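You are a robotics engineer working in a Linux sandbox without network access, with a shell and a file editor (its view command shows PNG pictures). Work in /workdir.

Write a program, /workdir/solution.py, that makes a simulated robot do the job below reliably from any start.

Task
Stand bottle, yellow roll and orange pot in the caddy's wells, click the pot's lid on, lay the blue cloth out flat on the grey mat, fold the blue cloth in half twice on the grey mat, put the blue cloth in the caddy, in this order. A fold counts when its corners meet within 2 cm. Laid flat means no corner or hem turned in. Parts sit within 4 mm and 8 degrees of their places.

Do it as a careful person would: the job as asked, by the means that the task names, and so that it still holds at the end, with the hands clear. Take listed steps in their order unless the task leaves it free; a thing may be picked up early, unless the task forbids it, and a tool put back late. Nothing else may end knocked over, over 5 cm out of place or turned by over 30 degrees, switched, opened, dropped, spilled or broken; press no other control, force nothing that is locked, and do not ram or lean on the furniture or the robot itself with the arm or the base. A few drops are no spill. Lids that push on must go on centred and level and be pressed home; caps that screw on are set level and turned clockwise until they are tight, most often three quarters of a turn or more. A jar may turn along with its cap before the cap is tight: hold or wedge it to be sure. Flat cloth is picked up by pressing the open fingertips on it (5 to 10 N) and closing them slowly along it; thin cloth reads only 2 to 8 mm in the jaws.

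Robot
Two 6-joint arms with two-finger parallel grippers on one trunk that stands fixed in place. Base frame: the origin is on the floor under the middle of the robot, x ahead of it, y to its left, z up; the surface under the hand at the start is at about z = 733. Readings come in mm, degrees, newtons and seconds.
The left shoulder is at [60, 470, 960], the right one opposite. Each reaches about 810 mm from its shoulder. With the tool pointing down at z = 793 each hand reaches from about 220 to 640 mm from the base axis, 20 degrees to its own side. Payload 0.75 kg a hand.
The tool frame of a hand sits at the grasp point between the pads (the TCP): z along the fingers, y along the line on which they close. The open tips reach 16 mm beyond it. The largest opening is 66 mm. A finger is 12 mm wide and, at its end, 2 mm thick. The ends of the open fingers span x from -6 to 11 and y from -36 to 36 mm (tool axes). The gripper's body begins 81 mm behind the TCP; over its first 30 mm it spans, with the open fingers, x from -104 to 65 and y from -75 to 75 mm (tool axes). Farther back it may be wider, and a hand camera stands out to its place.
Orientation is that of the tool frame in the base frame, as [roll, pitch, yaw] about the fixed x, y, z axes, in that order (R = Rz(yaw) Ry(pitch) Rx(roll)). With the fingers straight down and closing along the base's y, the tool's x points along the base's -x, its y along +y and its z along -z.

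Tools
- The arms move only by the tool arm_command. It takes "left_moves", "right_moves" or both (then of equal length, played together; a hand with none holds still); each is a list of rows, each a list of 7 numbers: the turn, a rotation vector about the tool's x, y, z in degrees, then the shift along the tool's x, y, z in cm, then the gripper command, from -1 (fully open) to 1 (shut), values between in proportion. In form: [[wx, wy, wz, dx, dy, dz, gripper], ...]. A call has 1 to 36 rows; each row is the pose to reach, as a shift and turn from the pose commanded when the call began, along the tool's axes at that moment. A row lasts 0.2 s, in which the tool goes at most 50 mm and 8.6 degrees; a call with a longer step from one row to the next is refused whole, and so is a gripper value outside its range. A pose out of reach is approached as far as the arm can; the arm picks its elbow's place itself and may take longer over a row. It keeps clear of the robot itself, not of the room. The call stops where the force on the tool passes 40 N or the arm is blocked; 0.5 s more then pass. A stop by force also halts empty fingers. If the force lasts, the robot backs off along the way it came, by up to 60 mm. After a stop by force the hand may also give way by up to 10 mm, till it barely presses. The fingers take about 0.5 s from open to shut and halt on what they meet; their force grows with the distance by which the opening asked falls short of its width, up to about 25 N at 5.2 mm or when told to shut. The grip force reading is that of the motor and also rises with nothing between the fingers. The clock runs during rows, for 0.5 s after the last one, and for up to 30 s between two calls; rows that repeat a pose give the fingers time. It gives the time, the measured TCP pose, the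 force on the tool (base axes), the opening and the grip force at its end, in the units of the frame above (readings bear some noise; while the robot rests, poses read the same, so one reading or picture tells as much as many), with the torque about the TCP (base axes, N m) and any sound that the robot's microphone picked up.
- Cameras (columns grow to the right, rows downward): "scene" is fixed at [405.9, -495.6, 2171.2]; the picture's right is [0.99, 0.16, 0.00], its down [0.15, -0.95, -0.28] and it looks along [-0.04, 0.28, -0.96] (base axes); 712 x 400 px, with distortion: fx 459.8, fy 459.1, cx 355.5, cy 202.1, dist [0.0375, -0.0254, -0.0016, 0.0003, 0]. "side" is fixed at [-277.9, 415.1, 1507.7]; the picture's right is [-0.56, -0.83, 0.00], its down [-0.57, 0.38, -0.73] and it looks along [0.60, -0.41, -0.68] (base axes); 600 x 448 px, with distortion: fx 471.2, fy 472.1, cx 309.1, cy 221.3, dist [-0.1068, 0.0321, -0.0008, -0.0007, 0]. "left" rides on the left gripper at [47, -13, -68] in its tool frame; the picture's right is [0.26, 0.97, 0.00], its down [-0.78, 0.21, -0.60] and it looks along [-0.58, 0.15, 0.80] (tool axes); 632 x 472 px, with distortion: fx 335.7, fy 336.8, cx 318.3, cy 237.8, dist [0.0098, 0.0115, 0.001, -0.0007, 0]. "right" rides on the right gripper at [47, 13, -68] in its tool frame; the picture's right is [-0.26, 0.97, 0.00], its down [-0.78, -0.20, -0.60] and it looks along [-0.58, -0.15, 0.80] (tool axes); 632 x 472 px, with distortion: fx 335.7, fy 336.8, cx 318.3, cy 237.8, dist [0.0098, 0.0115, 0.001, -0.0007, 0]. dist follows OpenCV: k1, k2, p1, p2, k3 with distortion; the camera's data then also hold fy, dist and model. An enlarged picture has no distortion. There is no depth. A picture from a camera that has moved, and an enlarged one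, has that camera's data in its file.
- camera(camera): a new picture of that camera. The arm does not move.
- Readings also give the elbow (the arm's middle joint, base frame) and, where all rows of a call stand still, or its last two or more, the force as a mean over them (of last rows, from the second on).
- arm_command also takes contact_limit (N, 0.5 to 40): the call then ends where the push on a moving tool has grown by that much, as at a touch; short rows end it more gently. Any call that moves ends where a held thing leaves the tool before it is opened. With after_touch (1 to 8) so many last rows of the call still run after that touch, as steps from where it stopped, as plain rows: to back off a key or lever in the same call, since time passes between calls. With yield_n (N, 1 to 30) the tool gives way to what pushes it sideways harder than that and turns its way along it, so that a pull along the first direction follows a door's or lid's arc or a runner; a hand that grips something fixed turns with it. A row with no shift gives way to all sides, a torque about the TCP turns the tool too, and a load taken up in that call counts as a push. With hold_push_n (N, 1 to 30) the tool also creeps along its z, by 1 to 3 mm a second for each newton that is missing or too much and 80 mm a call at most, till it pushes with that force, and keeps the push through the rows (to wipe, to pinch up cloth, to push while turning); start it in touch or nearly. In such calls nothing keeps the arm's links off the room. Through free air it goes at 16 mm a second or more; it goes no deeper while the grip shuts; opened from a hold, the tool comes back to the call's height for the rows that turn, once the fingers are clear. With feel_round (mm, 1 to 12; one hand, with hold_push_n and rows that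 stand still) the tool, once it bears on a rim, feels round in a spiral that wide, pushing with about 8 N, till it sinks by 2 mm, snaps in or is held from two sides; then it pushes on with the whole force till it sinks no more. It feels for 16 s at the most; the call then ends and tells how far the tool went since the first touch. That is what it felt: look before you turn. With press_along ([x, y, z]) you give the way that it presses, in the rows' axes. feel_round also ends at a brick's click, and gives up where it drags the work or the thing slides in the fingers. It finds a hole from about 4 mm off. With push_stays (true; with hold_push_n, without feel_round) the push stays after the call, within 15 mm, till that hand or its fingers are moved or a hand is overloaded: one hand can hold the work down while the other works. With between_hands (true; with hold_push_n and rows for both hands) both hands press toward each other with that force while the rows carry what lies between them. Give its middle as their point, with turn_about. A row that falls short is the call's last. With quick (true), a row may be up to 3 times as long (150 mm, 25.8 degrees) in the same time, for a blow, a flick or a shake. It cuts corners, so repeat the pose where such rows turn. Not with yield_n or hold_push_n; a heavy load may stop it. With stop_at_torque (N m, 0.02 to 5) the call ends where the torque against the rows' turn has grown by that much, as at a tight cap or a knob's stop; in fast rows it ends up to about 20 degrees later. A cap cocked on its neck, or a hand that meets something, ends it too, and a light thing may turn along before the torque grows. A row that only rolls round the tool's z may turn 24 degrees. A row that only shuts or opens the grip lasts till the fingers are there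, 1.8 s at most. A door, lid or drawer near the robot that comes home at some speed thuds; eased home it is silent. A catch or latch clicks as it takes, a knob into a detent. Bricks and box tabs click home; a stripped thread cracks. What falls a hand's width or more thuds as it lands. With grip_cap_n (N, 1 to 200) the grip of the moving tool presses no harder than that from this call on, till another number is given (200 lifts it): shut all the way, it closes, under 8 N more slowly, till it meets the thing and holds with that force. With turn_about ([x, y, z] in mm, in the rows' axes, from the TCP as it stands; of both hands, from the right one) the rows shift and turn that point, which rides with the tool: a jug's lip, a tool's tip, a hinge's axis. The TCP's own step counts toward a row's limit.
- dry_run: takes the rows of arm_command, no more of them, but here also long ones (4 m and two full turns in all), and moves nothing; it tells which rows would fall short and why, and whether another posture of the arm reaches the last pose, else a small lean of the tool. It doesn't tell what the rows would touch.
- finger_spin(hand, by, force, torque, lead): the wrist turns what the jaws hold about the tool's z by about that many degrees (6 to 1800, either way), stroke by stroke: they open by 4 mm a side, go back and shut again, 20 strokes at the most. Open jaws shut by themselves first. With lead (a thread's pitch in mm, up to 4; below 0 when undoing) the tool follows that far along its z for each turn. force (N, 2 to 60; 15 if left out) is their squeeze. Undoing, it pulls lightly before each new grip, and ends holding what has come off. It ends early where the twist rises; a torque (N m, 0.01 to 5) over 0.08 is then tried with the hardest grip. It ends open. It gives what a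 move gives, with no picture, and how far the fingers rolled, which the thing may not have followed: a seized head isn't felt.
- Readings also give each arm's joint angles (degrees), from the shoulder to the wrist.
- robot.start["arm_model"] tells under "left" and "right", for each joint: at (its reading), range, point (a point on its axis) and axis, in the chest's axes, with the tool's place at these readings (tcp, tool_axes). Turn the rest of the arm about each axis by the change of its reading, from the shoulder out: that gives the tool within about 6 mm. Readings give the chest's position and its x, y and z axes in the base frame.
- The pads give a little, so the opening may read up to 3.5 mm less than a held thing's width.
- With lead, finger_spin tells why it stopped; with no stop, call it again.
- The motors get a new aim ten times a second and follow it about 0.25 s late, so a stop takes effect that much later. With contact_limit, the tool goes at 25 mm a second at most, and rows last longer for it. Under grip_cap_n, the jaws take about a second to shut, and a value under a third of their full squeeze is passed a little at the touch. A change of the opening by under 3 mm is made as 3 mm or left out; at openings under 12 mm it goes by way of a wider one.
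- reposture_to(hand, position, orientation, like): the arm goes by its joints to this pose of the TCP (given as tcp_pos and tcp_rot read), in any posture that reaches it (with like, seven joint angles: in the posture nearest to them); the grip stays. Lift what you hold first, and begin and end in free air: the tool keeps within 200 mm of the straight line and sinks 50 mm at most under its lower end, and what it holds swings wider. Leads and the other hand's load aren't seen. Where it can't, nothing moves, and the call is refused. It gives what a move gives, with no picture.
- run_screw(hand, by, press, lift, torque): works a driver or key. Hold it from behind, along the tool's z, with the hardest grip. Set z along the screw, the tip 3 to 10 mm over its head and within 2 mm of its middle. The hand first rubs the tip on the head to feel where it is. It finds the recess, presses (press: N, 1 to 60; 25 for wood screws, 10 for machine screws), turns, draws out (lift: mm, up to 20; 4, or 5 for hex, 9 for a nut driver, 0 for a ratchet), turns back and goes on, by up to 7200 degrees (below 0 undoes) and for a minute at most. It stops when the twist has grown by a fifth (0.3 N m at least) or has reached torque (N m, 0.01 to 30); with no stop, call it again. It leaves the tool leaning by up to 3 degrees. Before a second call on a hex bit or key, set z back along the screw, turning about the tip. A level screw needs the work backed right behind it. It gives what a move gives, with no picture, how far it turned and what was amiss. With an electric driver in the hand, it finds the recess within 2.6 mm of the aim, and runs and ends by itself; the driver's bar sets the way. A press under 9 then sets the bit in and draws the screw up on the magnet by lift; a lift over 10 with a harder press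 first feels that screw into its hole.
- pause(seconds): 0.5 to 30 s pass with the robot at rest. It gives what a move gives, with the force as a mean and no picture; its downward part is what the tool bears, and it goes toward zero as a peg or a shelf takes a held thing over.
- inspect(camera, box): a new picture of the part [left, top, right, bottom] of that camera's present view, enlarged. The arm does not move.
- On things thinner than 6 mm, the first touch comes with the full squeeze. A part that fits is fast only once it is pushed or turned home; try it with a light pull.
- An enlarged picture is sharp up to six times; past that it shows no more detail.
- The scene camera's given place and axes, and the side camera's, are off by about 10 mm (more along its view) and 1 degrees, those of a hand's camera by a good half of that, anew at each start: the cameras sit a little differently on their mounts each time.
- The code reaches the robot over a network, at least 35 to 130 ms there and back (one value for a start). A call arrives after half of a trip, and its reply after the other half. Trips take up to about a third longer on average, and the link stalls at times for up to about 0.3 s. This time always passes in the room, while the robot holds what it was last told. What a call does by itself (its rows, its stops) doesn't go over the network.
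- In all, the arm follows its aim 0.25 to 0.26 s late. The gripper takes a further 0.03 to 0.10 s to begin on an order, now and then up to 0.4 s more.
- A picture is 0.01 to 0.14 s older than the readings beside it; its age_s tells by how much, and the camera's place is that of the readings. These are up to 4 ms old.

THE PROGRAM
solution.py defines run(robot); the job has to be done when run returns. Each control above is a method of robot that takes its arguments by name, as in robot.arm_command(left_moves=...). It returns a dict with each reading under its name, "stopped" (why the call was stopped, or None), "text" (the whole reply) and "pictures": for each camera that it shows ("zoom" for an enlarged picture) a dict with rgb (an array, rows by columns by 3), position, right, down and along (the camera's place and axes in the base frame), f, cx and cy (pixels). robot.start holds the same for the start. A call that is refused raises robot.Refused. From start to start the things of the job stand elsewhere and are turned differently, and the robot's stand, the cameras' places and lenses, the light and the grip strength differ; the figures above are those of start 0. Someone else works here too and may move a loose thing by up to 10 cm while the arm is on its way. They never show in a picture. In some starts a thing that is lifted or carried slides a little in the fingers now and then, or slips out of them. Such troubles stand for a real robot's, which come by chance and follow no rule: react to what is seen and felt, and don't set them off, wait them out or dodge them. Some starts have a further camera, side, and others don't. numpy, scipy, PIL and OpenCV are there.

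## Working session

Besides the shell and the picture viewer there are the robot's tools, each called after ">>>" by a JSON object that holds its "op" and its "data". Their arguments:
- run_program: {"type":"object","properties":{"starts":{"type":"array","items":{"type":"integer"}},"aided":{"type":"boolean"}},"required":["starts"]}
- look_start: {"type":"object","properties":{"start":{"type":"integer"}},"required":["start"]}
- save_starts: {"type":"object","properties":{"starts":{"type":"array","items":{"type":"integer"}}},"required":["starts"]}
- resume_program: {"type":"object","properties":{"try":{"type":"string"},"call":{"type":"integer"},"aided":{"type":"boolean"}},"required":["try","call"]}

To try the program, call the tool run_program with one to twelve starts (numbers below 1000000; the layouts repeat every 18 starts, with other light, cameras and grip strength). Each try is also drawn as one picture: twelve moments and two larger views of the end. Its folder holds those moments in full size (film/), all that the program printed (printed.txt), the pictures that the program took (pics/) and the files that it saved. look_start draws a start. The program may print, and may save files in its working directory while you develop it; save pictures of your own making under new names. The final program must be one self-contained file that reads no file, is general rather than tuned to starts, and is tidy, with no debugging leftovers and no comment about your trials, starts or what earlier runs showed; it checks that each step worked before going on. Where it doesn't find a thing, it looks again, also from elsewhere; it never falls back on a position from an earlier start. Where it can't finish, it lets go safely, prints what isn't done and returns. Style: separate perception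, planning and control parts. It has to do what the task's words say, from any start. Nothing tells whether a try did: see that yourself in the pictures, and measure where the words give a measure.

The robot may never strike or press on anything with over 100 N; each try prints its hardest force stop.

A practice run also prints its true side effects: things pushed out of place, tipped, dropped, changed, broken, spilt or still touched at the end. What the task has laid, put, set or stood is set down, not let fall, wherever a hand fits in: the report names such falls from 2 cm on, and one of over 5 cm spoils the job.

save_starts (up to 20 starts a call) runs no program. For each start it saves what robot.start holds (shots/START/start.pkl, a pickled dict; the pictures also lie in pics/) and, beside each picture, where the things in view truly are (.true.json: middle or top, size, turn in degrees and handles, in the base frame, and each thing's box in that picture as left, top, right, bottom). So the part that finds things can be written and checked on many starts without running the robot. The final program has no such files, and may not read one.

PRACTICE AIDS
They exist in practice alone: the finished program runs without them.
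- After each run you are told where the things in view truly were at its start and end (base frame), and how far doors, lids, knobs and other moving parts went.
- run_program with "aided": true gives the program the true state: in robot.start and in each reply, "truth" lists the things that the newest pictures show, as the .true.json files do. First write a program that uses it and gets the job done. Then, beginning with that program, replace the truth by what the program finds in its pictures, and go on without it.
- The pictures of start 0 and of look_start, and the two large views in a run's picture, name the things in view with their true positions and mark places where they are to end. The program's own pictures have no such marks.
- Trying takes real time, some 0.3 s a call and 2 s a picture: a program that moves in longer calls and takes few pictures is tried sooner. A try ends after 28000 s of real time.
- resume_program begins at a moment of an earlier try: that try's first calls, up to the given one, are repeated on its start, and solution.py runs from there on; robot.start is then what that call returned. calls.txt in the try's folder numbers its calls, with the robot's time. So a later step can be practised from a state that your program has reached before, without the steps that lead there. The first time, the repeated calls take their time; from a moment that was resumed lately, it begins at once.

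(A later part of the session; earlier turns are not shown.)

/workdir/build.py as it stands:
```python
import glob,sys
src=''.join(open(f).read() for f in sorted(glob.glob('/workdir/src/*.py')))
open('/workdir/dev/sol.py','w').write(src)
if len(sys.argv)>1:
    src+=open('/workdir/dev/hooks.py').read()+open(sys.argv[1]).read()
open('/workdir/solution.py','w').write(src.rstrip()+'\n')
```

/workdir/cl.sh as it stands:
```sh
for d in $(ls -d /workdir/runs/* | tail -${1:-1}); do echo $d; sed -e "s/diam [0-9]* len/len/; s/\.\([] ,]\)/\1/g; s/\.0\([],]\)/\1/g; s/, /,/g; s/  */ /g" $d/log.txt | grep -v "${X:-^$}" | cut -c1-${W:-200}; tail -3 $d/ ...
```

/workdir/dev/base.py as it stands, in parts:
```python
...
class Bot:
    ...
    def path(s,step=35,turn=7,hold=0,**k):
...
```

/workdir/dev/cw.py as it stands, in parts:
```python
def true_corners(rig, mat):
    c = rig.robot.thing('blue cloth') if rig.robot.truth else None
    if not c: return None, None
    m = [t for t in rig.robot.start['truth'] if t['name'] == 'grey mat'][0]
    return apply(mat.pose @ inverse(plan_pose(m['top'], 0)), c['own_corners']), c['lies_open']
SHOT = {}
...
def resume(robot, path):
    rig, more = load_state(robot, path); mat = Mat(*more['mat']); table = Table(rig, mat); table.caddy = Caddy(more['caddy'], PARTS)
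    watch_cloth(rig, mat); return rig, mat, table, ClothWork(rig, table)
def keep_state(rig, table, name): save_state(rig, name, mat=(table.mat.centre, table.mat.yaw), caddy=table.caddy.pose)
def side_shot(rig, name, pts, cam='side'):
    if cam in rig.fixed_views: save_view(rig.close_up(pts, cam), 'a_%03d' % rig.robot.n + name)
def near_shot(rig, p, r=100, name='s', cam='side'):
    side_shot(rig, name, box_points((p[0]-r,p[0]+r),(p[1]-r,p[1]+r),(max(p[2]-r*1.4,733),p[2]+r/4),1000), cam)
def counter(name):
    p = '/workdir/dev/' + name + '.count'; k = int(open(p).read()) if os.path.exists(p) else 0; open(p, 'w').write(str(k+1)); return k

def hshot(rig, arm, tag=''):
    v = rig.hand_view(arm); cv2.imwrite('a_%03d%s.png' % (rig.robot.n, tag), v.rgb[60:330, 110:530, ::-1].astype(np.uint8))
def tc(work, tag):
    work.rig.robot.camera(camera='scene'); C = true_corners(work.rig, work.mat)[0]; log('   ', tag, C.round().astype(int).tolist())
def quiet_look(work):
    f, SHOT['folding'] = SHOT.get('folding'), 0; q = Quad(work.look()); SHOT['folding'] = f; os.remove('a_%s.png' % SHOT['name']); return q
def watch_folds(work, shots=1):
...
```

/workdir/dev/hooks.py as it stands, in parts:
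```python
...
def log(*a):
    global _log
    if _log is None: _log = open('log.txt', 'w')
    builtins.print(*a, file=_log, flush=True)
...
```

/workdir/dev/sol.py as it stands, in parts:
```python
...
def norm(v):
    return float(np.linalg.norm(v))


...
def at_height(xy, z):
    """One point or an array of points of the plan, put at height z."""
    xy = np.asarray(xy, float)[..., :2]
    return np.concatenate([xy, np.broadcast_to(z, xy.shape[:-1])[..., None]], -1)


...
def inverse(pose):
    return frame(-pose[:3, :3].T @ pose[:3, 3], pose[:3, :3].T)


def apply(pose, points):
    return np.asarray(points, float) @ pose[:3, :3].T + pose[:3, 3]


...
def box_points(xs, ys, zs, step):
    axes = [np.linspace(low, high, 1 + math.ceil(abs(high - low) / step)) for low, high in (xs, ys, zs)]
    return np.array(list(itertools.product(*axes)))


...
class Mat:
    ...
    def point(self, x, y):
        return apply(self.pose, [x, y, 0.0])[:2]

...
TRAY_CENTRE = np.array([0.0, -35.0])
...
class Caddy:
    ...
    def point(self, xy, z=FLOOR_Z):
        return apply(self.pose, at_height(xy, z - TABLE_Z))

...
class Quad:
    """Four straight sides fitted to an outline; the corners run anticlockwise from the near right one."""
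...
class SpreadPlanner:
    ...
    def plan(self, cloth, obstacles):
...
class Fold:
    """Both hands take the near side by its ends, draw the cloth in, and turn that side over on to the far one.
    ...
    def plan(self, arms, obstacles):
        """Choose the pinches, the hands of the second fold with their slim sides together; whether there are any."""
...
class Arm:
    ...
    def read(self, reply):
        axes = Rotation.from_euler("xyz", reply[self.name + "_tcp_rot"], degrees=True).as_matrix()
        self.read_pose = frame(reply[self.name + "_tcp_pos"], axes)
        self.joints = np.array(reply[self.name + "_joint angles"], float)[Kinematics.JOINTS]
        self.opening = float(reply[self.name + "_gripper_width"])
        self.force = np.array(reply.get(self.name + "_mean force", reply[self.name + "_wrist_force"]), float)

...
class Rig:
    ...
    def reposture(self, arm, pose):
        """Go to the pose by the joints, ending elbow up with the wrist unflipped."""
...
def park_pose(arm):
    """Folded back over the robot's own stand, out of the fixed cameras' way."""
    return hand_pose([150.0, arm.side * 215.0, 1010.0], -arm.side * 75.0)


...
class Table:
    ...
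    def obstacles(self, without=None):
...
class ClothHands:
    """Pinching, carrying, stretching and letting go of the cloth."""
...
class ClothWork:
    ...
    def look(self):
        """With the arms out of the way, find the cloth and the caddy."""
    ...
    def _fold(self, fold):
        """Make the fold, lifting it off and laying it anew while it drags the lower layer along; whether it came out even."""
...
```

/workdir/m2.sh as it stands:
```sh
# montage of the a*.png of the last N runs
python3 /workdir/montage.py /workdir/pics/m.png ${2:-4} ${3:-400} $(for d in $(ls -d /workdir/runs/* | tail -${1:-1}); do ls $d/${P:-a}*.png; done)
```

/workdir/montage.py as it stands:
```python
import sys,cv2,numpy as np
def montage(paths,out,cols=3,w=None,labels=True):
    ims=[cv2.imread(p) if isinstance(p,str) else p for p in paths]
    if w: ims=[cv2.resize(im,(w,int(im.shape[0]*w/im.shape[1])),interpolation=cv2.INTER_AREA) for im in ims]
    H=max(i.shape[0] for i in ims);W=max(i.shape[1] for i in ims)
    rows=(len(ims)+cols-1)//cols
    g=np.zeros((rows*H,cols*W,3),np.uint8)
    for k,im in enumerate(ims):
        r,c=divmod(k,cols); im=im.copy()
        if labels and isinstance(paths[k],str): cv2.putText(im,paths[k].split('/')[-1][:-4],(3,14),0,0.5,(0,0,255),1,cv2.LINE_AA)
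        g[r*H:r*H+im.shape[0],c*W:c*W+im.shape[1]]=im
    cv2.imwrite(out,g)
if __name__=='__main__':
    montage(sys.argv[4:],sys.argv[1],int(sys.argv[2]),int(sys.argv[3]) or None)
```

```bash
cd /workdir; cat src/70_parts*; cat dev/e10.py; bash cl.sh 1
```

```text
# =============================================================================
# Control: keeping track of the table
# =============================================================================

class Table:
    """Where the things were last seen."""

    def __init__(self, rig, mat):
        self.rig, self.mat = rig, mat
        self.caddy, self.parts, self.cloth_posts = None, {}, []
        far = mat.centre[0] + MAT_SIDE / 2 + WALL_BEYOND_MAT
        self.zones = [((220, mat.centre[1] + y0), (far, mat.centre[1] + y1))
                      for y0, y1 in ((120, 500), (-220, 200), (-620, -140))]

    @property
    def stowed(self):
        return self.caddy.stowed if self.caddy else []

    def floor(self, xy):
        return np.where(self.caddy.covers(xy), FLOOR_Z, self.mat.floor(xy))

    def zone_view(self, zone, camera):
        (x0, y0), (x1, y1) = zone
        return self.rig.close_up(box_points((x0, x1), (y0, y1), (TABLE_Z, 830), 1000), camera)

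    def survey(self):
        """With the arms out of the way, find the caddy, the parts that are in it and the others."""
        park(self.rig)
        views, self.parts = [], {}
        for camera in self.rig.fixed_views:
            views += [(self.zone_view(zone, camera), zone) for zone in self.zones]
            if camera == "scene":
                self._note_caddy(views)
                self.note_cloth(*views[0])
            unsure = [part for part in self.stowed if find_seated(views[2][0], part, self.caddy.seat(part)) is None]
            for part in PARTS:
                if part not in self.parts and (part not in self.stowed or part in unsure):
                    self._note_part(part, views[-3:])
            if all(part in self.parts or part in self.stowed for part in PARTS):
                break

    def _note_caddy(self, views):
        for view, zone in views[::-1]:
            caddy = find_caddy(view, *zone, self.stowed)
            if caddy:
                self.caddy = caddy
                return
        raise Failure("the caddy was not found")

    def _note_part(self, part, views):
        def best(lying):
            finds = [find_part(view, part, (low[0], max(low[1], self.mat.centre[1] - 490)), high, self.floor, lying)
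                     for view, (low, high) in views]
            return max(finds, key=lambda find: find[0])

        share, pose = best(False)
        if share < 0.75 and part is not LID:
            share, pose = max((share, pose), best(True), key=lambda find: find[0])
        if share > SEEN:
            if norm((pose[:3, 3] - self.caddy.seat(part))[:2]) < 8 and part is not LID:
                self.stowed.extend({part} - set(self.stowed))
            elif part not in self.stowed or (share > 0.7 and norm((pose[:3, 3] - self.caddy.seat(part))[:2]) > 45):
                self.parts[part] = pose
                self.caddy.stowed = [other for other in self.stowed if other is not part]

    def note_cloth(self, view, zone):
        blue, grid = plan_image(view, colour_field(view, "blue"), *zone, 5.0, 745.0)
        cloth = ndimage.binary_opening(blue > 0.5, iterations=4)
        self.cloth_posts = [(*xy, 20, 790) for xy in grid[::4, ::4][cloth[::4, ::4]]]

    def obstacles(self, without=None):
        walls = Outline.polygon(TRAY_CENTRE + rectangle(TRAY_HALF, TRAY_HALF), 0, 18).points
        posts = self.cloth_posts + [(*self.caddy.point(xy)[:2], 7, RIM_Z) for xy in walls]
        for part in PARTS:
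            posts.append((*self.caddy.seat(part)[:2], part.radius + 4, RIM_Z))
            pose = frame(self.caddy.seat(part)) if part in self.stowed else self.parts.get(part)
            if part is not without and pose is not None:
                top = part.hull(pose)[:, 2].max()
                posts += [(*apply(pose, UP * z)[:2], part.radius, top) for z in np.linspace(0, part.height, 4)]
        return Obstacles(self.mat, posts)

    def refit_caddy(self, view, hold):
        """Take the caddy's place from a hand camera's picture; False if that doesn't show it there."""
        for part in self.stowed:
            view.hide(part.hull(frame(self.caddy.seat(part))), margin=4)
        view.hide(hold.part.hull(hold.pose), margin=2)
        caddy, share = self.caddy.fitted(view, least_seen=0.12)
        if share > 0.45:
            self.caddy = caddy
        return share > 0.45

    def caddy_stayed(self):
        """Whether a fixed camera shows the caddy where it was, though an arm may hide some of it."""
        for camera in self.rig.fixed_views:
            caddy, share = self.caddy.fitted(self.zone_view(self.zones[2], camera))
            if share > 0.3 and norm(caddy.seat(POT) - self.caddy.seat(POT)) < 5:
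                return True
        return False


# =============================================================================
# Control: putting the round parts in the caddy
# =============================================================================

class Mishap(Exception):
    """Something isn't where it was, or has left the hand: look again and go on from there."""


class Stower:
    """Brings the round parts to the caddy: the left hand passes them over the mat to the right one."""

    TRIES = 12
    CARRY_HEIGHT = 14.0

    def __init__(self, rig, table):
        self.rig, self.table = rig, table

    def stow(self, part):
        table = self.table
        for _ in range(self.TRIES):
            if part in table.stowed:
                return
            try:
                if part in table.parts:
                    self._advance(part, table.parts[part])
            except Mishap as mishap:
                print(f"{mishap}; looking again")
            table.survey()
        if part not in table.stowed:
            raise Failure(f"the {part.name} could not be put in its place")

    def _advance(self, part, pose):
        """Take the part one stage further."""
        rig, table = self.rig, self.table
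        obstacles, seat = table.obstacles(part), table.caddy.seat(part)
        facing = bearing(table.caddy.point((0, 40)) - seat)
        arms = (rig.right, rig.left) if table.mat.local(pose[:2, 3])[1] < 100 else (rig.left, rig.right)
        for arm in arms:
            goal = seat if arm is rig.right else relay_spot(table.mat, obstacles)

            def planner(pose):
                if tilt(pose) > 45:
                    return plan_righting(arm, part, pose, obstacles)
                return plan_transfer(arm, part, pose[:3, 3], goal, obstacles, facing if arm is rig.right else None)

            if planner(pose):
                hold, yaw = self._take(arm, part, pose, planner)
                if yaw is None:
                    self._put_aside(hold, "lay on its side")
                elif arm is rig.left:
                    self._carry(hold, goal, yaw)
                    self._set_down(hold, goal, yaw)
                else:
                    self._insert(hold, yaw)
                return
        raise Mishap(f"neither hand reaches the {part.name}")

    @staticmethod
    def _depth(part):
        return 7.0 if part is LID else RIM_Z - FLOOR_Z

    def _take(self, arm, part, pose, planner):
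        """Look at the part from just above it, then grip it; returns the hold and the hand's yaw for the goal."""
        rig, table, lying, plan = self.rig, self.table, tilt(pose) > 45, None
        over = 14 + (part.radius if lying else part.height - part.grip_height)
        for _ in range(6):
            if plan is None:
                plan = planner(pose)
                if plan is None:
                    raise Mishap(f"the {part.name} is out of this hand's reach")
                hover = shifted(grasp_pose(part, pose, *plan[:2]), (over + 24) * UP)
                rig.travel({arm: within_reach(arm, hover)}, opening=part_opening(part), rest=2)
            share, seen = find_part(rig.hand_view(arm), part, pose[:2, 3] - 130, pose[:2, 3] + 130, table.floor, lying)
            if share < SEEN:
                raise Mishap(f"the {part.name} is no longer where it was")
            moved = max(norm(apply(seen, z * UP)[:2] - apply(pose, z * UP)[:2]) for z in (0, part.height))
            pose = frame(at_height(seen[:2, 3], table.floor(seen[:2, 3]) + lying * part.radius), seen[:3, :3])
            grasp = grasp_pose(part, pose, *plan[:2])
            if moved > 12:
                plan = None
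            elif moved < 2.5 and pose_gap(arm.pose, shifted(grasp, over * UP))[0] < 4:
                break
            else:
                rig.go(arm, shifted(grasp, over * UP), tolerance=1.5, speed=80, rest=1)
        else:
            raise Mishap(f"the hand could not be brought over the {part.name}")
        if not rig.go(arm, shifted(grasp, 8 * UP), speed=80, contact_limit=14):
            raise Mishap(f"the fingers met something beside the {part.name}")
        rig.go(arm, grasp, speed=40, rest=1)
        rig.set_opening([arm], part.grip_width + 4, rows=2)
        rig.set_opening([arm], 0, pressing=True)
        if abs(arm.opening - part.grip_width) > 5:
            rig.set_opening([arm], part_opening(part))
            raise Mishap(f"the {part.name} was missed")
        grip = inverse(arm.pose) @ pose
        grip[1, 3] -= apply(grip, part.grip_height * UP)[1]
        return Hold(arm, part, arm.pose @ grip), plan[2]

    def _check(self, hold):
        if hold.lost:
            self._let_go(hold, FULL_OPENING)
            raise Mishap(f"the {hold.part.name} has slipped out of the hand")

    def _look_at(self, hold):
        """A picture from the hand, which also tells how the part now sits in it."""
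        self._check(hold)
        view = self.rig.hand_view(hold.arm)
        pose = find_held(view, hold.part, hold.arm.pose, [hold.arm.pose @ hold.first_grip, hold.pose])
        if pose is not None:
            hold.grip = inverse(hold.arm.pose) @ pose
        return view

    def _watch(self, hold):
        view = self._look_at(hold)
        if hold.loose:
            self._put_aside(hold, "slid in the fingers")
        return view

    def _carry(self, hold, goal, yaw):
        """Carry the part low, round what stands in the way and watching it, till it hangs over the goal."""
        arm, part = hold.arm, hold.part
        obstacles = self.table.obstacles(part)
        start_yaw = arm.unwound(yaw_and_lean(arm.pose)[0], arm.pose)
        way = obstacles.low_way(hold.foot[:2], goal, part.radius) + UP * self.CARRY_HEIGHT
        yaws = start_yaw + (yaw - start_yaw) * np.maximum(np.linspace(-1.5, 1, len(way)), 0)
        hands = [hold.hand_for(foot, turn) for foot, turn in zip(way, yaws)]
        rises = [max(obstacles.raised(pose, arm.opening)[2, 3] - pose[2, 3]
                     for pose in (arm.between(a, b, share) for share in (0, 0.33, 0.67, 1)))
                 for a, b in zip(hands, hands[1:])]
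        for k, (foot, turn) in enumerate(zip(way, yaws)):
            foot = foot + UP * max(rises[max(k - 1, 0):k + 1])
            self.rig.go(arm, within_reach(arm, hold.hand_for(foot, turn), 3), speed=120)
            view = self._watch(hold)
            if goal[2] > RIM_Z - 1 and norm(foot[:2] - goal[:2]) < 120:
                self.table.refit_caddy(view, hold)

    def _put_aside(self, hold, trouble):
        """Right the part and stand it on the nearest free spot, to look round and grip it anew."""
        arm, part = hold.arm, hold.part
        obstacles = self.table.obstacles(part)
        self._look_at(hold)
        here = apply(hold.pose, part.grip_height * UP)[:2]
        spot = obstacles.free_spot(here, part.radius)
        spot = at_height(spot, self.table.floor(spot))
        top = obstacles.top(np.linspace(here, spot[:2], 9), part.radius + 5).max() + self.CARRY_HEIGHT
        yaw = righting_yaw(hold, spot, obstacles)
        over = hold.hand_for(at_height(spot, top), yaw)
        level = max(over[2, 3], arm.position[2] + top - part.hull(hold.pose)[:, 2].min())
        way = [obstacles.raised(frame(at_height(pose[:2, 3], level), pose[:3, :3]), arm.opening)
               for pose in (arm.between(arm.aim, over, share) for share in np.linspace(0, 1, 4))]
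        self.rig.go(arm, [within_reach(arm, pose, 3) for pose in way], speed=80, rest=1)
        self._set_down(hold, spot, yaw)
        raise Mishap(f"the {part.name} {trouble} and was set down")

    def _set_down(self, hold, spot, yaw):
        for _ in range(3):
            self.rig.go(hold.arm, hold.hand_for(spot + 7 * UP, yaw), speed=50, rest=1)
            self._look_at(hold)
            if tilt(hold.pose) < 3 and hold.foot[2] > spot[2] + 2:
                break
        self.rig.go(hold.arm, hold.hand_for(spot - 2 * UP, yaw), speed=25, rest=1, pressing=True)
        self._check(hold)
        self._let_go(hold, part_opening(hold.part) + 8 * hold.loose)

    def _let_go(self, hold, opening):
        arm, part = hold.arm, hold.part
        self.rig.play({arm: [(arm.aim, width) for width in (arm.opening, arm.opening + 6, opening)]}, pressing=True)
        clear = shifted(arm.pose, UP * max(10.0, part.hull(hold.pose)[:, 2].max() + 16 - arm.tips[2]))
        self.rig.go(arm, within_reach(arm, clear, 3), speed=60, rest=1)

    def _align(self, hold, yaw):
        """Bring the part's foot over the mouth of its place, seeing both in one picture."""
        for _ in range(3):
            if not self.table.refit_caddy(self._watch(hold), hold) and not self.table.caddy_stayed():
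                self._put_aside(hold, "has no caddy under it")
            mouth = self.table.caddy.seat(hold.part) + UP * (self._depth(hold.part) + 5)
            if norm((hold.foot - mouth)[:2]) < 1.5 and abs(hold.foot[2] - mouth[2]) < 2.5 and tilt(hold.pose) < 1.5:
                break
            self.rig.go(hold.arm, hold.hand_for(mouth, yaw), tolerance=1.2, speed=40, rest=1)

    def _feed(self, hold, yaw):
        """Lower the part by small steps, steering against its drift; whether it has gone into the mouth."""
        seat, depth, lead = self.table.caddy.seat(hold.part), self._depth(hold.part), np.zeros(3)
        for below in range(-2, 13, 2):
            self.rig.go(hold.arm, hold.hand_for(seat + lead + UP * (depth - below), yaw), speed=20, rest=1, pressing=True)
            self._check(hold)
            if hold.foot[2] < seat[2] + depth - (2.5 if hold.part is LID else 6):
                return True
            if hold.arm.force[2] > 12:
                break
            lead[:2] += 0.7 * (seat - hold.foot)[:2]
        return False

    def _press_home(self, hold):
        """Push the part straight down; whether it has come to its seat, the lid with a snap."""
        rig, arm, seat = self.rig, hold.arm, self.table.caddy.seat(hold.part)
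        home = shifted(arm.aim, UP * (seat[2] - apply(arm.aim, hold.grip[:3, 3])[2]))
        for beyond in (3, 7, 12, 18, 25, 33) if hold.part is LID else (3, 8):
            free = rig.go(arm, shifted(home, -beyond * UP), speed=25, rest=2, pressing=True)
            done = "snap" in rig.heard or "click" in rig.heard if hold.part is LID else hold.foot[2] < seat[2] + 2.5
            if done or not free or arm.force[2] > 30:
                break
        rig.go(arm, shifted(home, UP * (arm.position[2] - home[2, 3] - 1)), speed=50, pressing=True)
        return done or (hold.part is LID and hold.foot[2] < seat[2] + 1.5)

    def _insert(self, hold, yaw):
        rig, table, arm, part = self.rig, self.table, hold.arm, hold.part
        if not table.caddy_stayed():
            self._let_go(hold, part_opening(part))
            raise Mishap("the caddy is no longer where it was")
        self._carry(hold, table.caddy.seat(part) + UP * self._depth(part), yaw)
        for _ in range(6):
            self._align(hold, yaw)
            rig.heard = ""
            if self._feed(hold, yaw) and self._press_home(hold):
                self._let_go(hold, part.grip_width + 10)
                table.stowed.append(part)
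                return
            above = table.caddy.seat(part)[2] + self._depth(part) + 8
            rig.go(arm, shifted(arm.aim, UP * (above - apply(arm.aim, hold.grip[:3, 3])[2])), speed=40, rest=1)
        self._put_aside(hold, "would not go in")


def rigid(robot,rig,mat):
    trace(rig);F=[];Z=[]
    def keep(v,shapes,pose):
        F.append((robot.n,[(c,s.moved(pose).points) for c,s in shapes]));pickle.dump(F,open('fits.pkl','wb'))
    def fh(r,v,part,H,exp):
        if r is None: return robot.n,'NOT SEEN'
        keep(v,part.outlines(r,v.eye),r)
        if norm(r[:3,3]-exp[1][:3,3])>1.5: return robot.n,part.name,'foot',r[:3,3],'pads',apply(inverse(r),apply(H,PADS)),'tilt %.1f'%tilt(r)
    def fp(r,v,part,*a):
        if v.focal[0]<400:
            if r[1] is None: return robot.n,'NOT SEEN'
            keep(v,part.outlines(r[1],v.eye),r[1]);return robot.n,part.name,r[1][:3,3],'%.2f'%r[0],r[1][:2,2]
    def fc(r,c,v,*a):
        if v.focal[0]<400:
            keep(v,c.outlines(r[0].pose,v.eye),r[0].pose);return robot.n,r[0].pose[:3,3],'%.1f %.2f'%(bearing(r[0].pose[:2,0]),r[1])
    def zv(r,t,zone,cam):
        save_view(r,'z%03d'%robot.n);Z.append((robot.n,zone,cam,robot.truth,[p.name for p in t.stowed]));pickle.dump(Z,open('zones.pkl','wb'))
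    def sv(r,t): return robot.n,{p.name:P[:3,3].astype(int).tolist() for p,P in t.parts.items()},t.caddy.pose[:2,3],[p.name for p in t.stowed]
    wrap_log(None,'find_held',fh);wrap_log(None,'find_part',fp);wrap_log(Caddy,'fitted',fc);wrap_log(Table,'zone_view',zv);wrap_log(Table,'survey',sv)
    wrap_log(Stower,'_feed',lambda r,s,h,y:(robot.n,r,h.foot-s.table.caddy.seat(h.part)));wrap_log(Stower,'_press_home',lambda r,s,h:(robot.n,r,h.foot-s.table.caddy.seat(h.part),rig.heard));wrap_log(None,'find_seated',lambda r,v,p,seat:None if r is not None else (robot.n,p.name,'unsure'));wrap_log(Table,'caddy_stayed',lambda r,t:(robot.n,r))
    table=Table(rig,mat);st=Stower(rig,table)
    try:
        table.survey()
        for p in PARTS:
            st.stow(p);log(p.name,'done',robot.n,round(time.time()-robot.t0))
    except Failure as e: log('FAIL',e)
    park(rig);save_state(rig,'stowed',mat=(mat.centre,mat.yaw),caddy=table.caddy.pose)
def run(robot):
    robot=Spy(robot);rig=Rig(robot);mat=calibrate(rig);save_state(rig,mat=(mat.centre,mat.yaw));rigid(robot,rig,mat)
/workdir/runs/057_start2
LOOK 576 0.97 spread 0.98 len [287 282 296 296] skew 4 blunt [5.2 1.3 2.7 0.6] wav 3.5 c [-17 13]
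 ._pinch l1 y-85 l0 -> 1.9 [-1 1 17] r1 y94 l4 -> 1.4 [-3 -0 15]
LOOK 592 0.99 spread 0.99 len [288 295 297 290] skew 4 blunt [2 1.7 6.4 3.5] wav 3.7 c [-22 16]
end 0
 ._pinch l1 y-88 l4 -> 1.4 [-1 0 17] r1 y91 l4 -> 2.0 [-2 -1 16]
LOOK 601 0.7 spread 0.37 len [109 294 110 291] skew 5 blunt [ 0.2 4.3 5.1 -0 ] wav 2.8 c [-64 11] gaps [237 392 285 289 361 251] [[269,-119,880],[464,-103,746],[465,185,734],[259,165,875]]
 aim [[-0,-6],[-3,-2]] -> [[468,186],[466,-105]]
 ._follow 604 [[-1.5,-1.5],[-1.5,-2.5]] lifts [0 0] tgt [[467,185],[464,-102]] tips [[438,162,766],[436,-95,764]]
 ._follow 607 [[0,0],[0,0]] lifts [0 0] tgt [[467,185],[464,-102]] tips [[451,161,742],[449,-94,740]]
LOOK 611 0.51 spread 0.51 len [143 301 145 296] skew 2 blunt [ 0.5 4 3.9 -0.8] wav 3.9 c [-81 10] gaps [ 9 298 287 289 278 12] [[464,-112,743],[466,-103,745],[467,185,735],[463,174,737]]
LOOK 620 0.51 spread 0.51 len [296 144 299 147] skew 2 blunt [ 1.1 -0.2 2 3.9] wav 3.9 c [-11 -39] gaps [ 9 298 287 290 279 12] [[618,45,742],[610,48,744],[321,70,734],[332,65,737]]
 ._pinch l2 y87 l-16 -> 2.0 [-0 -2 14] r2 y-92 l-16 -> 1.7 [ 0 0 14]
 .cloth_share 0.00
LOOK 630 0.37 spread 0.20 len [121 145 114 148] skew 5 blunt [1.3 0.2 2.2 0 ] wav 2.0 c [-65 -23] gaps [ 8 239 247 232 240 15] [[467,76,743],[459,78,744],[266,70,872],[266,62,885]]
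 aim [[-5,23],[11,20]] -> [[469,83],[475,-63]]
 ._follow 633 [[-2.5,0],[-4.5,0]] lifts [0 0] tgt [[466,82],[470,-64]] tips [[427,68,769],[432,-44,768]]
 ._follow 636 [[5.5,0],[-0.5,0]] lifts [0 0] tgt [[472,83],[470,-64]] tips [[437,63,749],[441,-45,745]]
LOOK 640 0.27 spread 0.27 len [146 144 156 155] skew 5 blunt [3.4 0.3 1.7 3.2] wav 2.5 c [-79 -19] gaps [11 25 6 17 9 19] [[476,76,739],[466,80,741],[453,70,746],[471,73,740]]
saved fold2 at call 641 real 167
 ._pinch r4 y92 l-12 -> 2.0 [ 3 -5 12]
TRAY [76 44 79 63 35 84] [[-90,-33,20],[-16,-20,9],[-61,-65,7],[-27,12,3]]
TRAY [77 45 81 62 35 83] [[-92,-34,17],[-16,-20,8],[-61,-64,3],[-27,12,3]]
```

```bash
cd /workdir; sed -n '612,624p;638,643p' runs/057_start2/calls.txt | cut -c1-120; ls runs/057_start2 | tr '\n' ' '; python3 - <<'E'
import json
t=json.load(open('shots/2/pics/000_scene.true.json')) if __import__('os').path.exists('shots/2/pics/000_scene.true.json') else None
print([x for x in (t if isinstance(t,list) else t.get('things',[])) if 'cloth' in x['name'] or 'caddy' in x['name']])
E
P=a_64 bash m2.sh 1 2 500
```

```text
612 758.5 s arm_command
613 759.5 s arm_command
614 760.5 s arm_command
615 762.8 s arm_command
616 768.4 s arm_command
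617 770.3 s arm_command
618 776.3 s arm_command
619 776.5 s inspect
620 776.8 s inspect
621 783.4 s arm_command
622 784.2 s arm_command
623 785.2 s arm_command
624 786.4 s arm_command
638 810.7 s arm_command
639 810.8 s inspect
640 811.2 s inspect
641 811.5 s inspect
642 815.5 s arm_command
643 816.4 s arm_command
a_576.png a_592.png a_611.png a_620.png a_640.png a_641s.png a_641s.view a_654r.png a_654r.view a_655rs.png a_655rs.view a_658t.png a_658t.view a_659ts.png a_659ts.view c_603.png c_603.view c_604.png c_604.view c_606.png c_606.view c_607.png c_607.view c_632.png c_632.view c_633.png c_633.view c_635.png c_635.view c_636.png c_636.view calls.txt film film.png fold2.pkl log.txt p_628.png p_628.view pics printed.txt solution.py v_576.png v_576.view v_592.png v_592.view v_601.png v_601.view v_611.png v_611.view v_620.png v_620.view v_630.png v_630.view v_640.png v_640.view [{'name': 'caddy', 'centre': [476.0, -285.0, 745.0], 'size': [196.0, 266.0, 30.0], 'yaw': 93.0, 'tilt': 0, 'foot_top_z': [730.0, 760.0], 'box': [269, 243, 390, 359]}, {'name': 'blue cloth', 'centre': [643.0, 373.0, 747.0], 'corners': [[554.0, 298.0, 731.0], [598.0, 244.0, 733.0], [673.0, 485.0, 740.0], [623.0, 470.0, 755.0]], 'top_z': 786.0, 'own_corners': [[682.0, 446.0, 731.0], [636.0, 381.0, 731.0], [554.0, 298.0, 731.0], [687.0, 349.0, 731.0]], 'lies_open': 0.2, 'box': [464, 119, 531, 174]}, {'name': 'caddy', 'top': [511.0, -283.0, 734.0], 'size': [190.0, 190.0], 'yaw': 93.0}]
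```

View /workdir/pics/m.png

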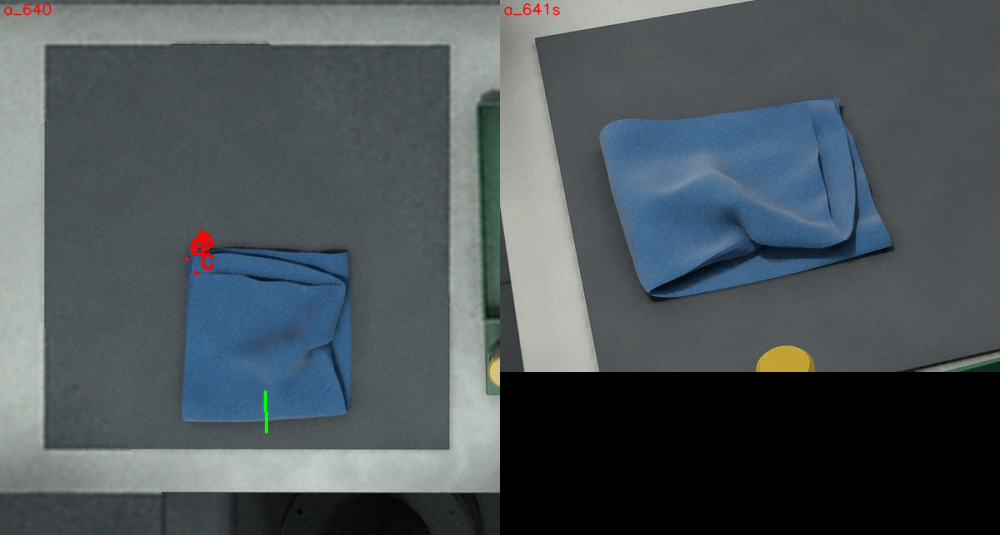

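```bash
cd /workdir; cat >> dev/cw.py <<'E'
def rebase(rig):
    for a in rig.arms: rig.reposture(a, park_pose(a))
def tray_shot(work,tag='t'):
    rig=work.rig; c=work.table.caddy.point(TRAY_CENTRE); P=box_points((c[0]-130,c[0]+130),(c[1]-130,c[1]+130),(735,770),1000)
    side_shot(rig,tag,P,'scene'); C=true_corners(rig,work.mat)[0]; log('TRAY',np.array([norm(a-b) for a, b in itertools.combinations(C, 2)]).round(),(apply(inverse(work.table.caddy.pose),C)-(0,-35,0)).round().tolist())
E
cat > dev/e45.py <<'E'
exec(open('/workdir/dev/cw.py').read())
def run(robot):
    rig,mat,table,work=resume(robot,'/workdir/runs/057_start2/fold2.pkl'); rig.robot.n=621; rebase(rig); watch_folds(work,0)
    q=quiet_look(work); SHOT['folding']=1; k=counter('e45'); tc(work,'start')
    exec(open('/workdir/dev/v45.py').read(),globals()); variant(k,work)
    old=ClothHands.pinch
    def pinch(h,ps,*a):
        r=old(h,ps,*a); tc(work,'pinched'); [hshot(rig,p.arm,'p') for p in ps]; return r
    ClothHands.pinch=pinch
    rel=ClothHands.release
    def release(h,*a):
        tc(work,'laid'); [hshot(rig,x,'r') for x in rig.arms]; rel(h,*a)
    ClothHands.release=release
    f=Fold(q,2,0,mat); f.plan(rig.arms,table.obstacles()); work._fold(f); q=Quad(work.look()); near_shot(rig,at_height(q.cloth.centre,745),110); keep_state(rig,table,'fold2')
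E
cat > dev/v45.py <<'E'
def variant(k,work):
    log('variant',k)
    if k==1: Fold.DEPTHS[2]=14.0; Fold.ARCHES[2]=((132, 114), (90, 96), (53, 63), (30, 34), (14, 11))
    if k==2: Fold.DEPTHS[2]=28.0; Fold.ARCHES[2]=((138, 114), (98, 96), (64, 63), (42, 34), (26, 11))
E
python3 build.py dev/e45.py
```

```text
(no output)
```

>>> {"op": "resume_program", "data": {"try": "057_start2", "call": 620, "aided": true}}

```text
start 2: the program ran to its end; ended at 845 s after 59 calls; force stops 0; side effects: none; picture: runs/058_start2/film.png
truly, at the start (base frame, mm): caddy middle [476.0, -285.0, 745.0], turned 93.0 degrees; small cleaner bottle middle [351.0, 305.0, 782.0], turned 11.0 degrees; bag roll middle [495.0, 275.0, 772.0], turned 150.0 degrees; shard pot middle [299.0, 460.0, 760.0], turned 9.0 degrees; shard pot lid middle [477.0, 379.0, 743.0], turned 96.0 degrees; blue cloth middle [643.0, 373.0, 747.0], its own corners [[682.0, 446.0, 731.0], [636.0, 381.0, 731.0], [554.0, 298.0, 731.0], [687.0, 349.0, 731.0]], 20% lying open; grey mat top [475.0, 29.0, 733.0], turned -90.0 degrees; caddy top [511.0, -283.0, 734.0], turned 93.0 degrees
truly, at the end (base frame, mm): caddy middle [476.0, -283.0, 745.0], turned 92.0 degrees; small cleaner bottle middle [381.0, -357.0, 786.0], turned 50.0 degrees; bag roll middle [376.0, -209.0, 776.0], turned 84.0 degrees; shard pot middle [377.0, -281.0, 764.0], turned -44.0 degrees; shard pot lid middle [377.0, -281.0, 801.0], turned 94.0 degrees; blue cloth middle [385.0, 22.0, 737.0], its own corners [[463.0, 85.0, 742.0], [457.0, 88.0, 741.0], [449.0, 84.0, 749.0], [462.0, 82.0, 743.0]], 27% lying open; grey mat top [475.0, 29.0, 733.0], turned -90.0 degrees; caddy top [511.0, -282.0, 734.0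], turned 92.0 degrees; blue tablet carton middle [268.0, -555.0, 738.0], turned 3.0 degrees
```

>>> {"op": "resume_program", "data": {"try": "057_start2", "call": 620, "aided": true}}

```text
start 2: the program ran to its end; ended at 848 s after 60 calls; force stops 0; side effects: none; picture: runs/059_start2/film.png
truly, at the start (base frame, mm): caddy middle [476.0, -285.0, 745.0], turned 93.0 degrees; small cleaner bottle middle [351.0, 305.0, 782.0], turned 11.0 degrees; bag roll middle [495.0, 275.0, 772.0], turned 150.0 degrees; shard pot middle [299.0, 460.0, 760.0], turned 9.0 degrees; shard pot lid middle [477.0, 379.0, 743.0], turned 96.0 degrees; blue cloth middle [643.0, 373.0, 747.0], its own corners [[682.0, 446.0, 731.0], [636.0, 381.0, 731.0], [554.0, 298.0, 731.0], [687.0, 349.0, 731.0]], 20% lying open; grey mat top [475.0, 29.0, 733.0], turned -90.0 degrees; caddy top [511.0, -283.0, 734.0], turned 93.0 degrees
truly, at the end (base frame, mm): caddy middle [476.0, -283.0, 745.0], turned 92.0 degrees; small cleaner bottle middle [381.0, -357.0, 786.0], turned 50.0 degrees; bag roll middle [376.0, -209.0, 776.0], turned 84.0 degrees; shard pot middle [377.0, -281.0, 764.0], turned -44.0 degrees; shard pot lid middle [377.0, -281.0, 801.0], turned 94.0 degrees; blue cloth middle [392.0, -2.0, 737.0], its own corners [[470.0, 63.0, 740.0], [464.0, 66.0, 740.0], [457.0, 64.0, 743.0], [465.0, 56.0, 744.0]], 26% lying open; grey mat top [475.0, 29.0, 733.0], turned -90.0 degrees; caddy top [511.0, -282.0, 734.0], turned 92.0 degrees; blue tablet carton middle [268.0, -555.0, 738.0], turned 3.0 degrees
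```

>>> {"op": "resume_program", "data": {"try": "057_start2", "call": 620, "aided": true}}

```text
start 2: the program ran to its end; ended at 819 s after 35 calls; force stops 0; side effects: none; picture: runs/060_start2/film.png
truly, at the start (base frame, mm): caddy middle [476.0, -285.0, 745.0], turned 93.0 degrees; small cleaner bottle middle [351.0, 305.0, 782.0], turned 11.0 degrees; bag roll middle [495.0, 275.0, 772.0], turned 150.0 degrees; shard pot middle [299.0, 460.0, 760.0], turned 9.0 degrees; shard pot lid middle [477.0, 379.0, 743.0], turned 96.0 degrees; blue cloth middle [643.0, 373.0, 747.0], its own corners [[682.0, 446.0, 731.0], [636.0, 381.0, 731.0], [554.0, 298.0, 731.0], [687.0, 349.0, 731.0]], 20% lying open; grey mat top [475.0, 29.0, 733.0], turned -90.0 degrees; caddy top [511.0, -283.0, 734.0], turned 93.0 degrees
truly, at the end (base frame, mm): caddy middle [476.0, -283.0, 745.0], turned 92.0 degrees; small cleaner bottle middle [381.0, -357.0, 786.0], turned 50.0 degrees; bag roll middle [376.0, -209.0, 776.0], turned 84.0 degrees; shard pot middle [377.0, -281.0, 764.0], turned -44.0 degrees; shard pot lid middle [377.0, -281.0, 801.0], turned 94.0 degrees; blue cloth middle [389.0, -12.0, 738.0], its own corners [[459.0, 59.0, 739.0], [452.0, 62.0, 740.0], [458.0, 52.0, 743.0], [462.0, 51.0, 739.0]], 26% lying open; grey mat top [475.0, 29.0, 733.0], turned -90.0 degrees; caddy top [511.0, -282.0, 734.0], turned 92.0 degrees; blue tablet carton middle [268.0, -555.0, 738.0], turned 3.0 degrees
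```

```bash
cd /workdir; X="cloth_share" bash cl.sh 3; bash m2.sh 3 7 280
```

```text
/workdir/runs/058_start2
LOOK 625 0.51 spread 0.51 diam 330
 start [[619,45,742],[611,48,744],[322,70,734],[333,65,737]]
variant 0
 ._pinch l2 y87 l-16 -> 2.0 [-3 -3 15] r2 y-92 l-16 -> 1.9 [ 1 2 14]
 laid [[612,46,743],[605,48,744],[340,70,734],[355,61,749]]
 ._pinch l2 y87 l-16 -> 1.7 [ 1 -3 14]
 laid [[612,46,743],[605,48,744],[329,77,734],[350,61,754]]
 ._pinch l2 y87 l-16 -> 3.1 [-1 -2 13]
 pinched [[602,55,742],[597,57,742],[341,66,756],[339,56,761]]
LOOK 665 0.35 spread 0.19 len [113 146 107 150] skew 4 blunt [1.8 0.6 2.4 0 ] wav 1.9 c [-68 -14] gaps [ 6 240 243 235 239 11] [[460,86,742],[454,87,742],[267,71,883],[267,61,888]]
 aim [[-11,30],[2,28]] -> [[463,90],[466,-56]]
 ._follow 668 [[-1.5,0],[-7,0]] lifts [0 0] tgt [[461,90],[459,-56]] tips [[419,74,768],[423,-36,767]]
 ._follow 671 [[-1,0],[-5,0]] lifts [0 0] tgt [[460,90],[454,-56]] tips [[431,73,744],[431,-36,744]]
 laid [[464,84,743],[459,87,740],[433,86,753],[433,76,758]]
LOOK 678 0.27 spread 0.26 len [148 143 152 151] skew 3 blunt [2.5 1.4 2.3 1.9] wav 5.0 c [-91 -9] gaps [ 7 16 3 12 8 14] [[464,83,742],[458,86,741],[450,82,749],[463,80,743]]
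saved fold2 at call 679 real 143
/workdir/runs/059_start2
LOOK 625 0.51 spread 0.51 diam 330
 start [[619,45,742],[611,48,744],[322,70,734],[333,65,737]]
variant 1
 ._pinch l2 y87 l-8 -> 1.0 [-1 -1 15] r2 y-92 l-20 -> 1.9 [ 0 2 15]
 laid [[616,47,742],[608,50,744],[325,71,734],[349,63,747]]
 ._pinch l2 y87 l-8 -> 1.7 [-0 -2 13]
 laid [[611,52,743],[604,54,744],[324,72,734],[345,58,752]]
 ._pinch l2 y87 l-8 -> 1.9 [-1 -2 15]
 pinched [[611,52,742],[604,55,743],[333,67,740],[337,60,749]]
LOOK 666 0.37 spread 0.20 len [113 146 118 149] skew 2 blunt [2.3 0 2.5 0 ] wav 2.2 c [-66 -34] gaps [ 6 240 242 235 237 12] [[471,61,744],[465,63,744],[263,72,864],[266,64,872]]
 aim [[-0,5],[3,4]] -> [[473,65],[467,-80]]
 ._follow 669 [[-4,0],[-2.5,0]] lifts [0 0] tgt [[469,65],[464,-80]] tips [[441,50,769],[435,-61,767]]
 ._follow 672 [[0.5,0],[0,0]] lifts [0 0] tgt [[470,65],[464,-80]] tips [[453,48,747],[447,-61,745]]
 laid [[474,62,736],[468,66,734],[452,62,740],[455,54,748]]
LOOK 679 0.26 spread 0.26 len [147 145 149 152] skew 3 blunt [1.4 1.8 0.5 1.7] wav 2.0 c [-83 -33] gaps [ 7 13 9 8 11 11] [[471,61,740],[465,64,740],[458,62,743],[466,54,744]]
saved fold2 at call 680 real 136
/workdir/runs/060_start2
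LOOK 625 0.51 spread 0.51 diam 330
 start [[619,45,742],[611,48,744],[322,70,734],[333,65,737]]
variant 2
 ._pinch l2 y87 l-8 -> 2.7 [-0 -2 15] r2 y-92 l-20 -> 2.9 [ 0 4 10]
 pinched [[613,45,742],[605,47,744],[349,61,758],[349,57,761]]
LOOK 641 0.34 spread 0.18 len [108 145 106 147] skew 3 blunt [7.5 0.3 2.9 0.7] wav 3.9 c [-70 -42] gaps [ 8 239 239 232 232 4] [[459,56,743],[451,57,744],[266,66,883],[267,63,886]]
 aim [[-12,1],[-1,-1]] -> [[461,61],[462,-85]]
 ._follow 644 [[-4,0],[-2,3.5]] lifts [0 0] tgt [[457,61],[460,-88]] tips [[418,45,768],[417,-66,767]]
 ._follow 647 [[0.5,0],[0.5,0]] lifts [0 0] tgt [[458,61],[461,-88]] tips [[427,42,745],[433,-65,748]]
 laid [[462,59,735],[454,64,734],[429,50,754],[430,46,757]]
LOOK 654 0.26 spread 0.26 len [144 146 156 150] skew 3 blunt [2.2 0.7 5 1.7] wav 2.7 c [-89 -42] gaps [ 8 8 9 12 15 6] [[460,57,739],[453,60,740],[459,50,743],[463,49,739]]
saved fold2 at call 655 real 80
```

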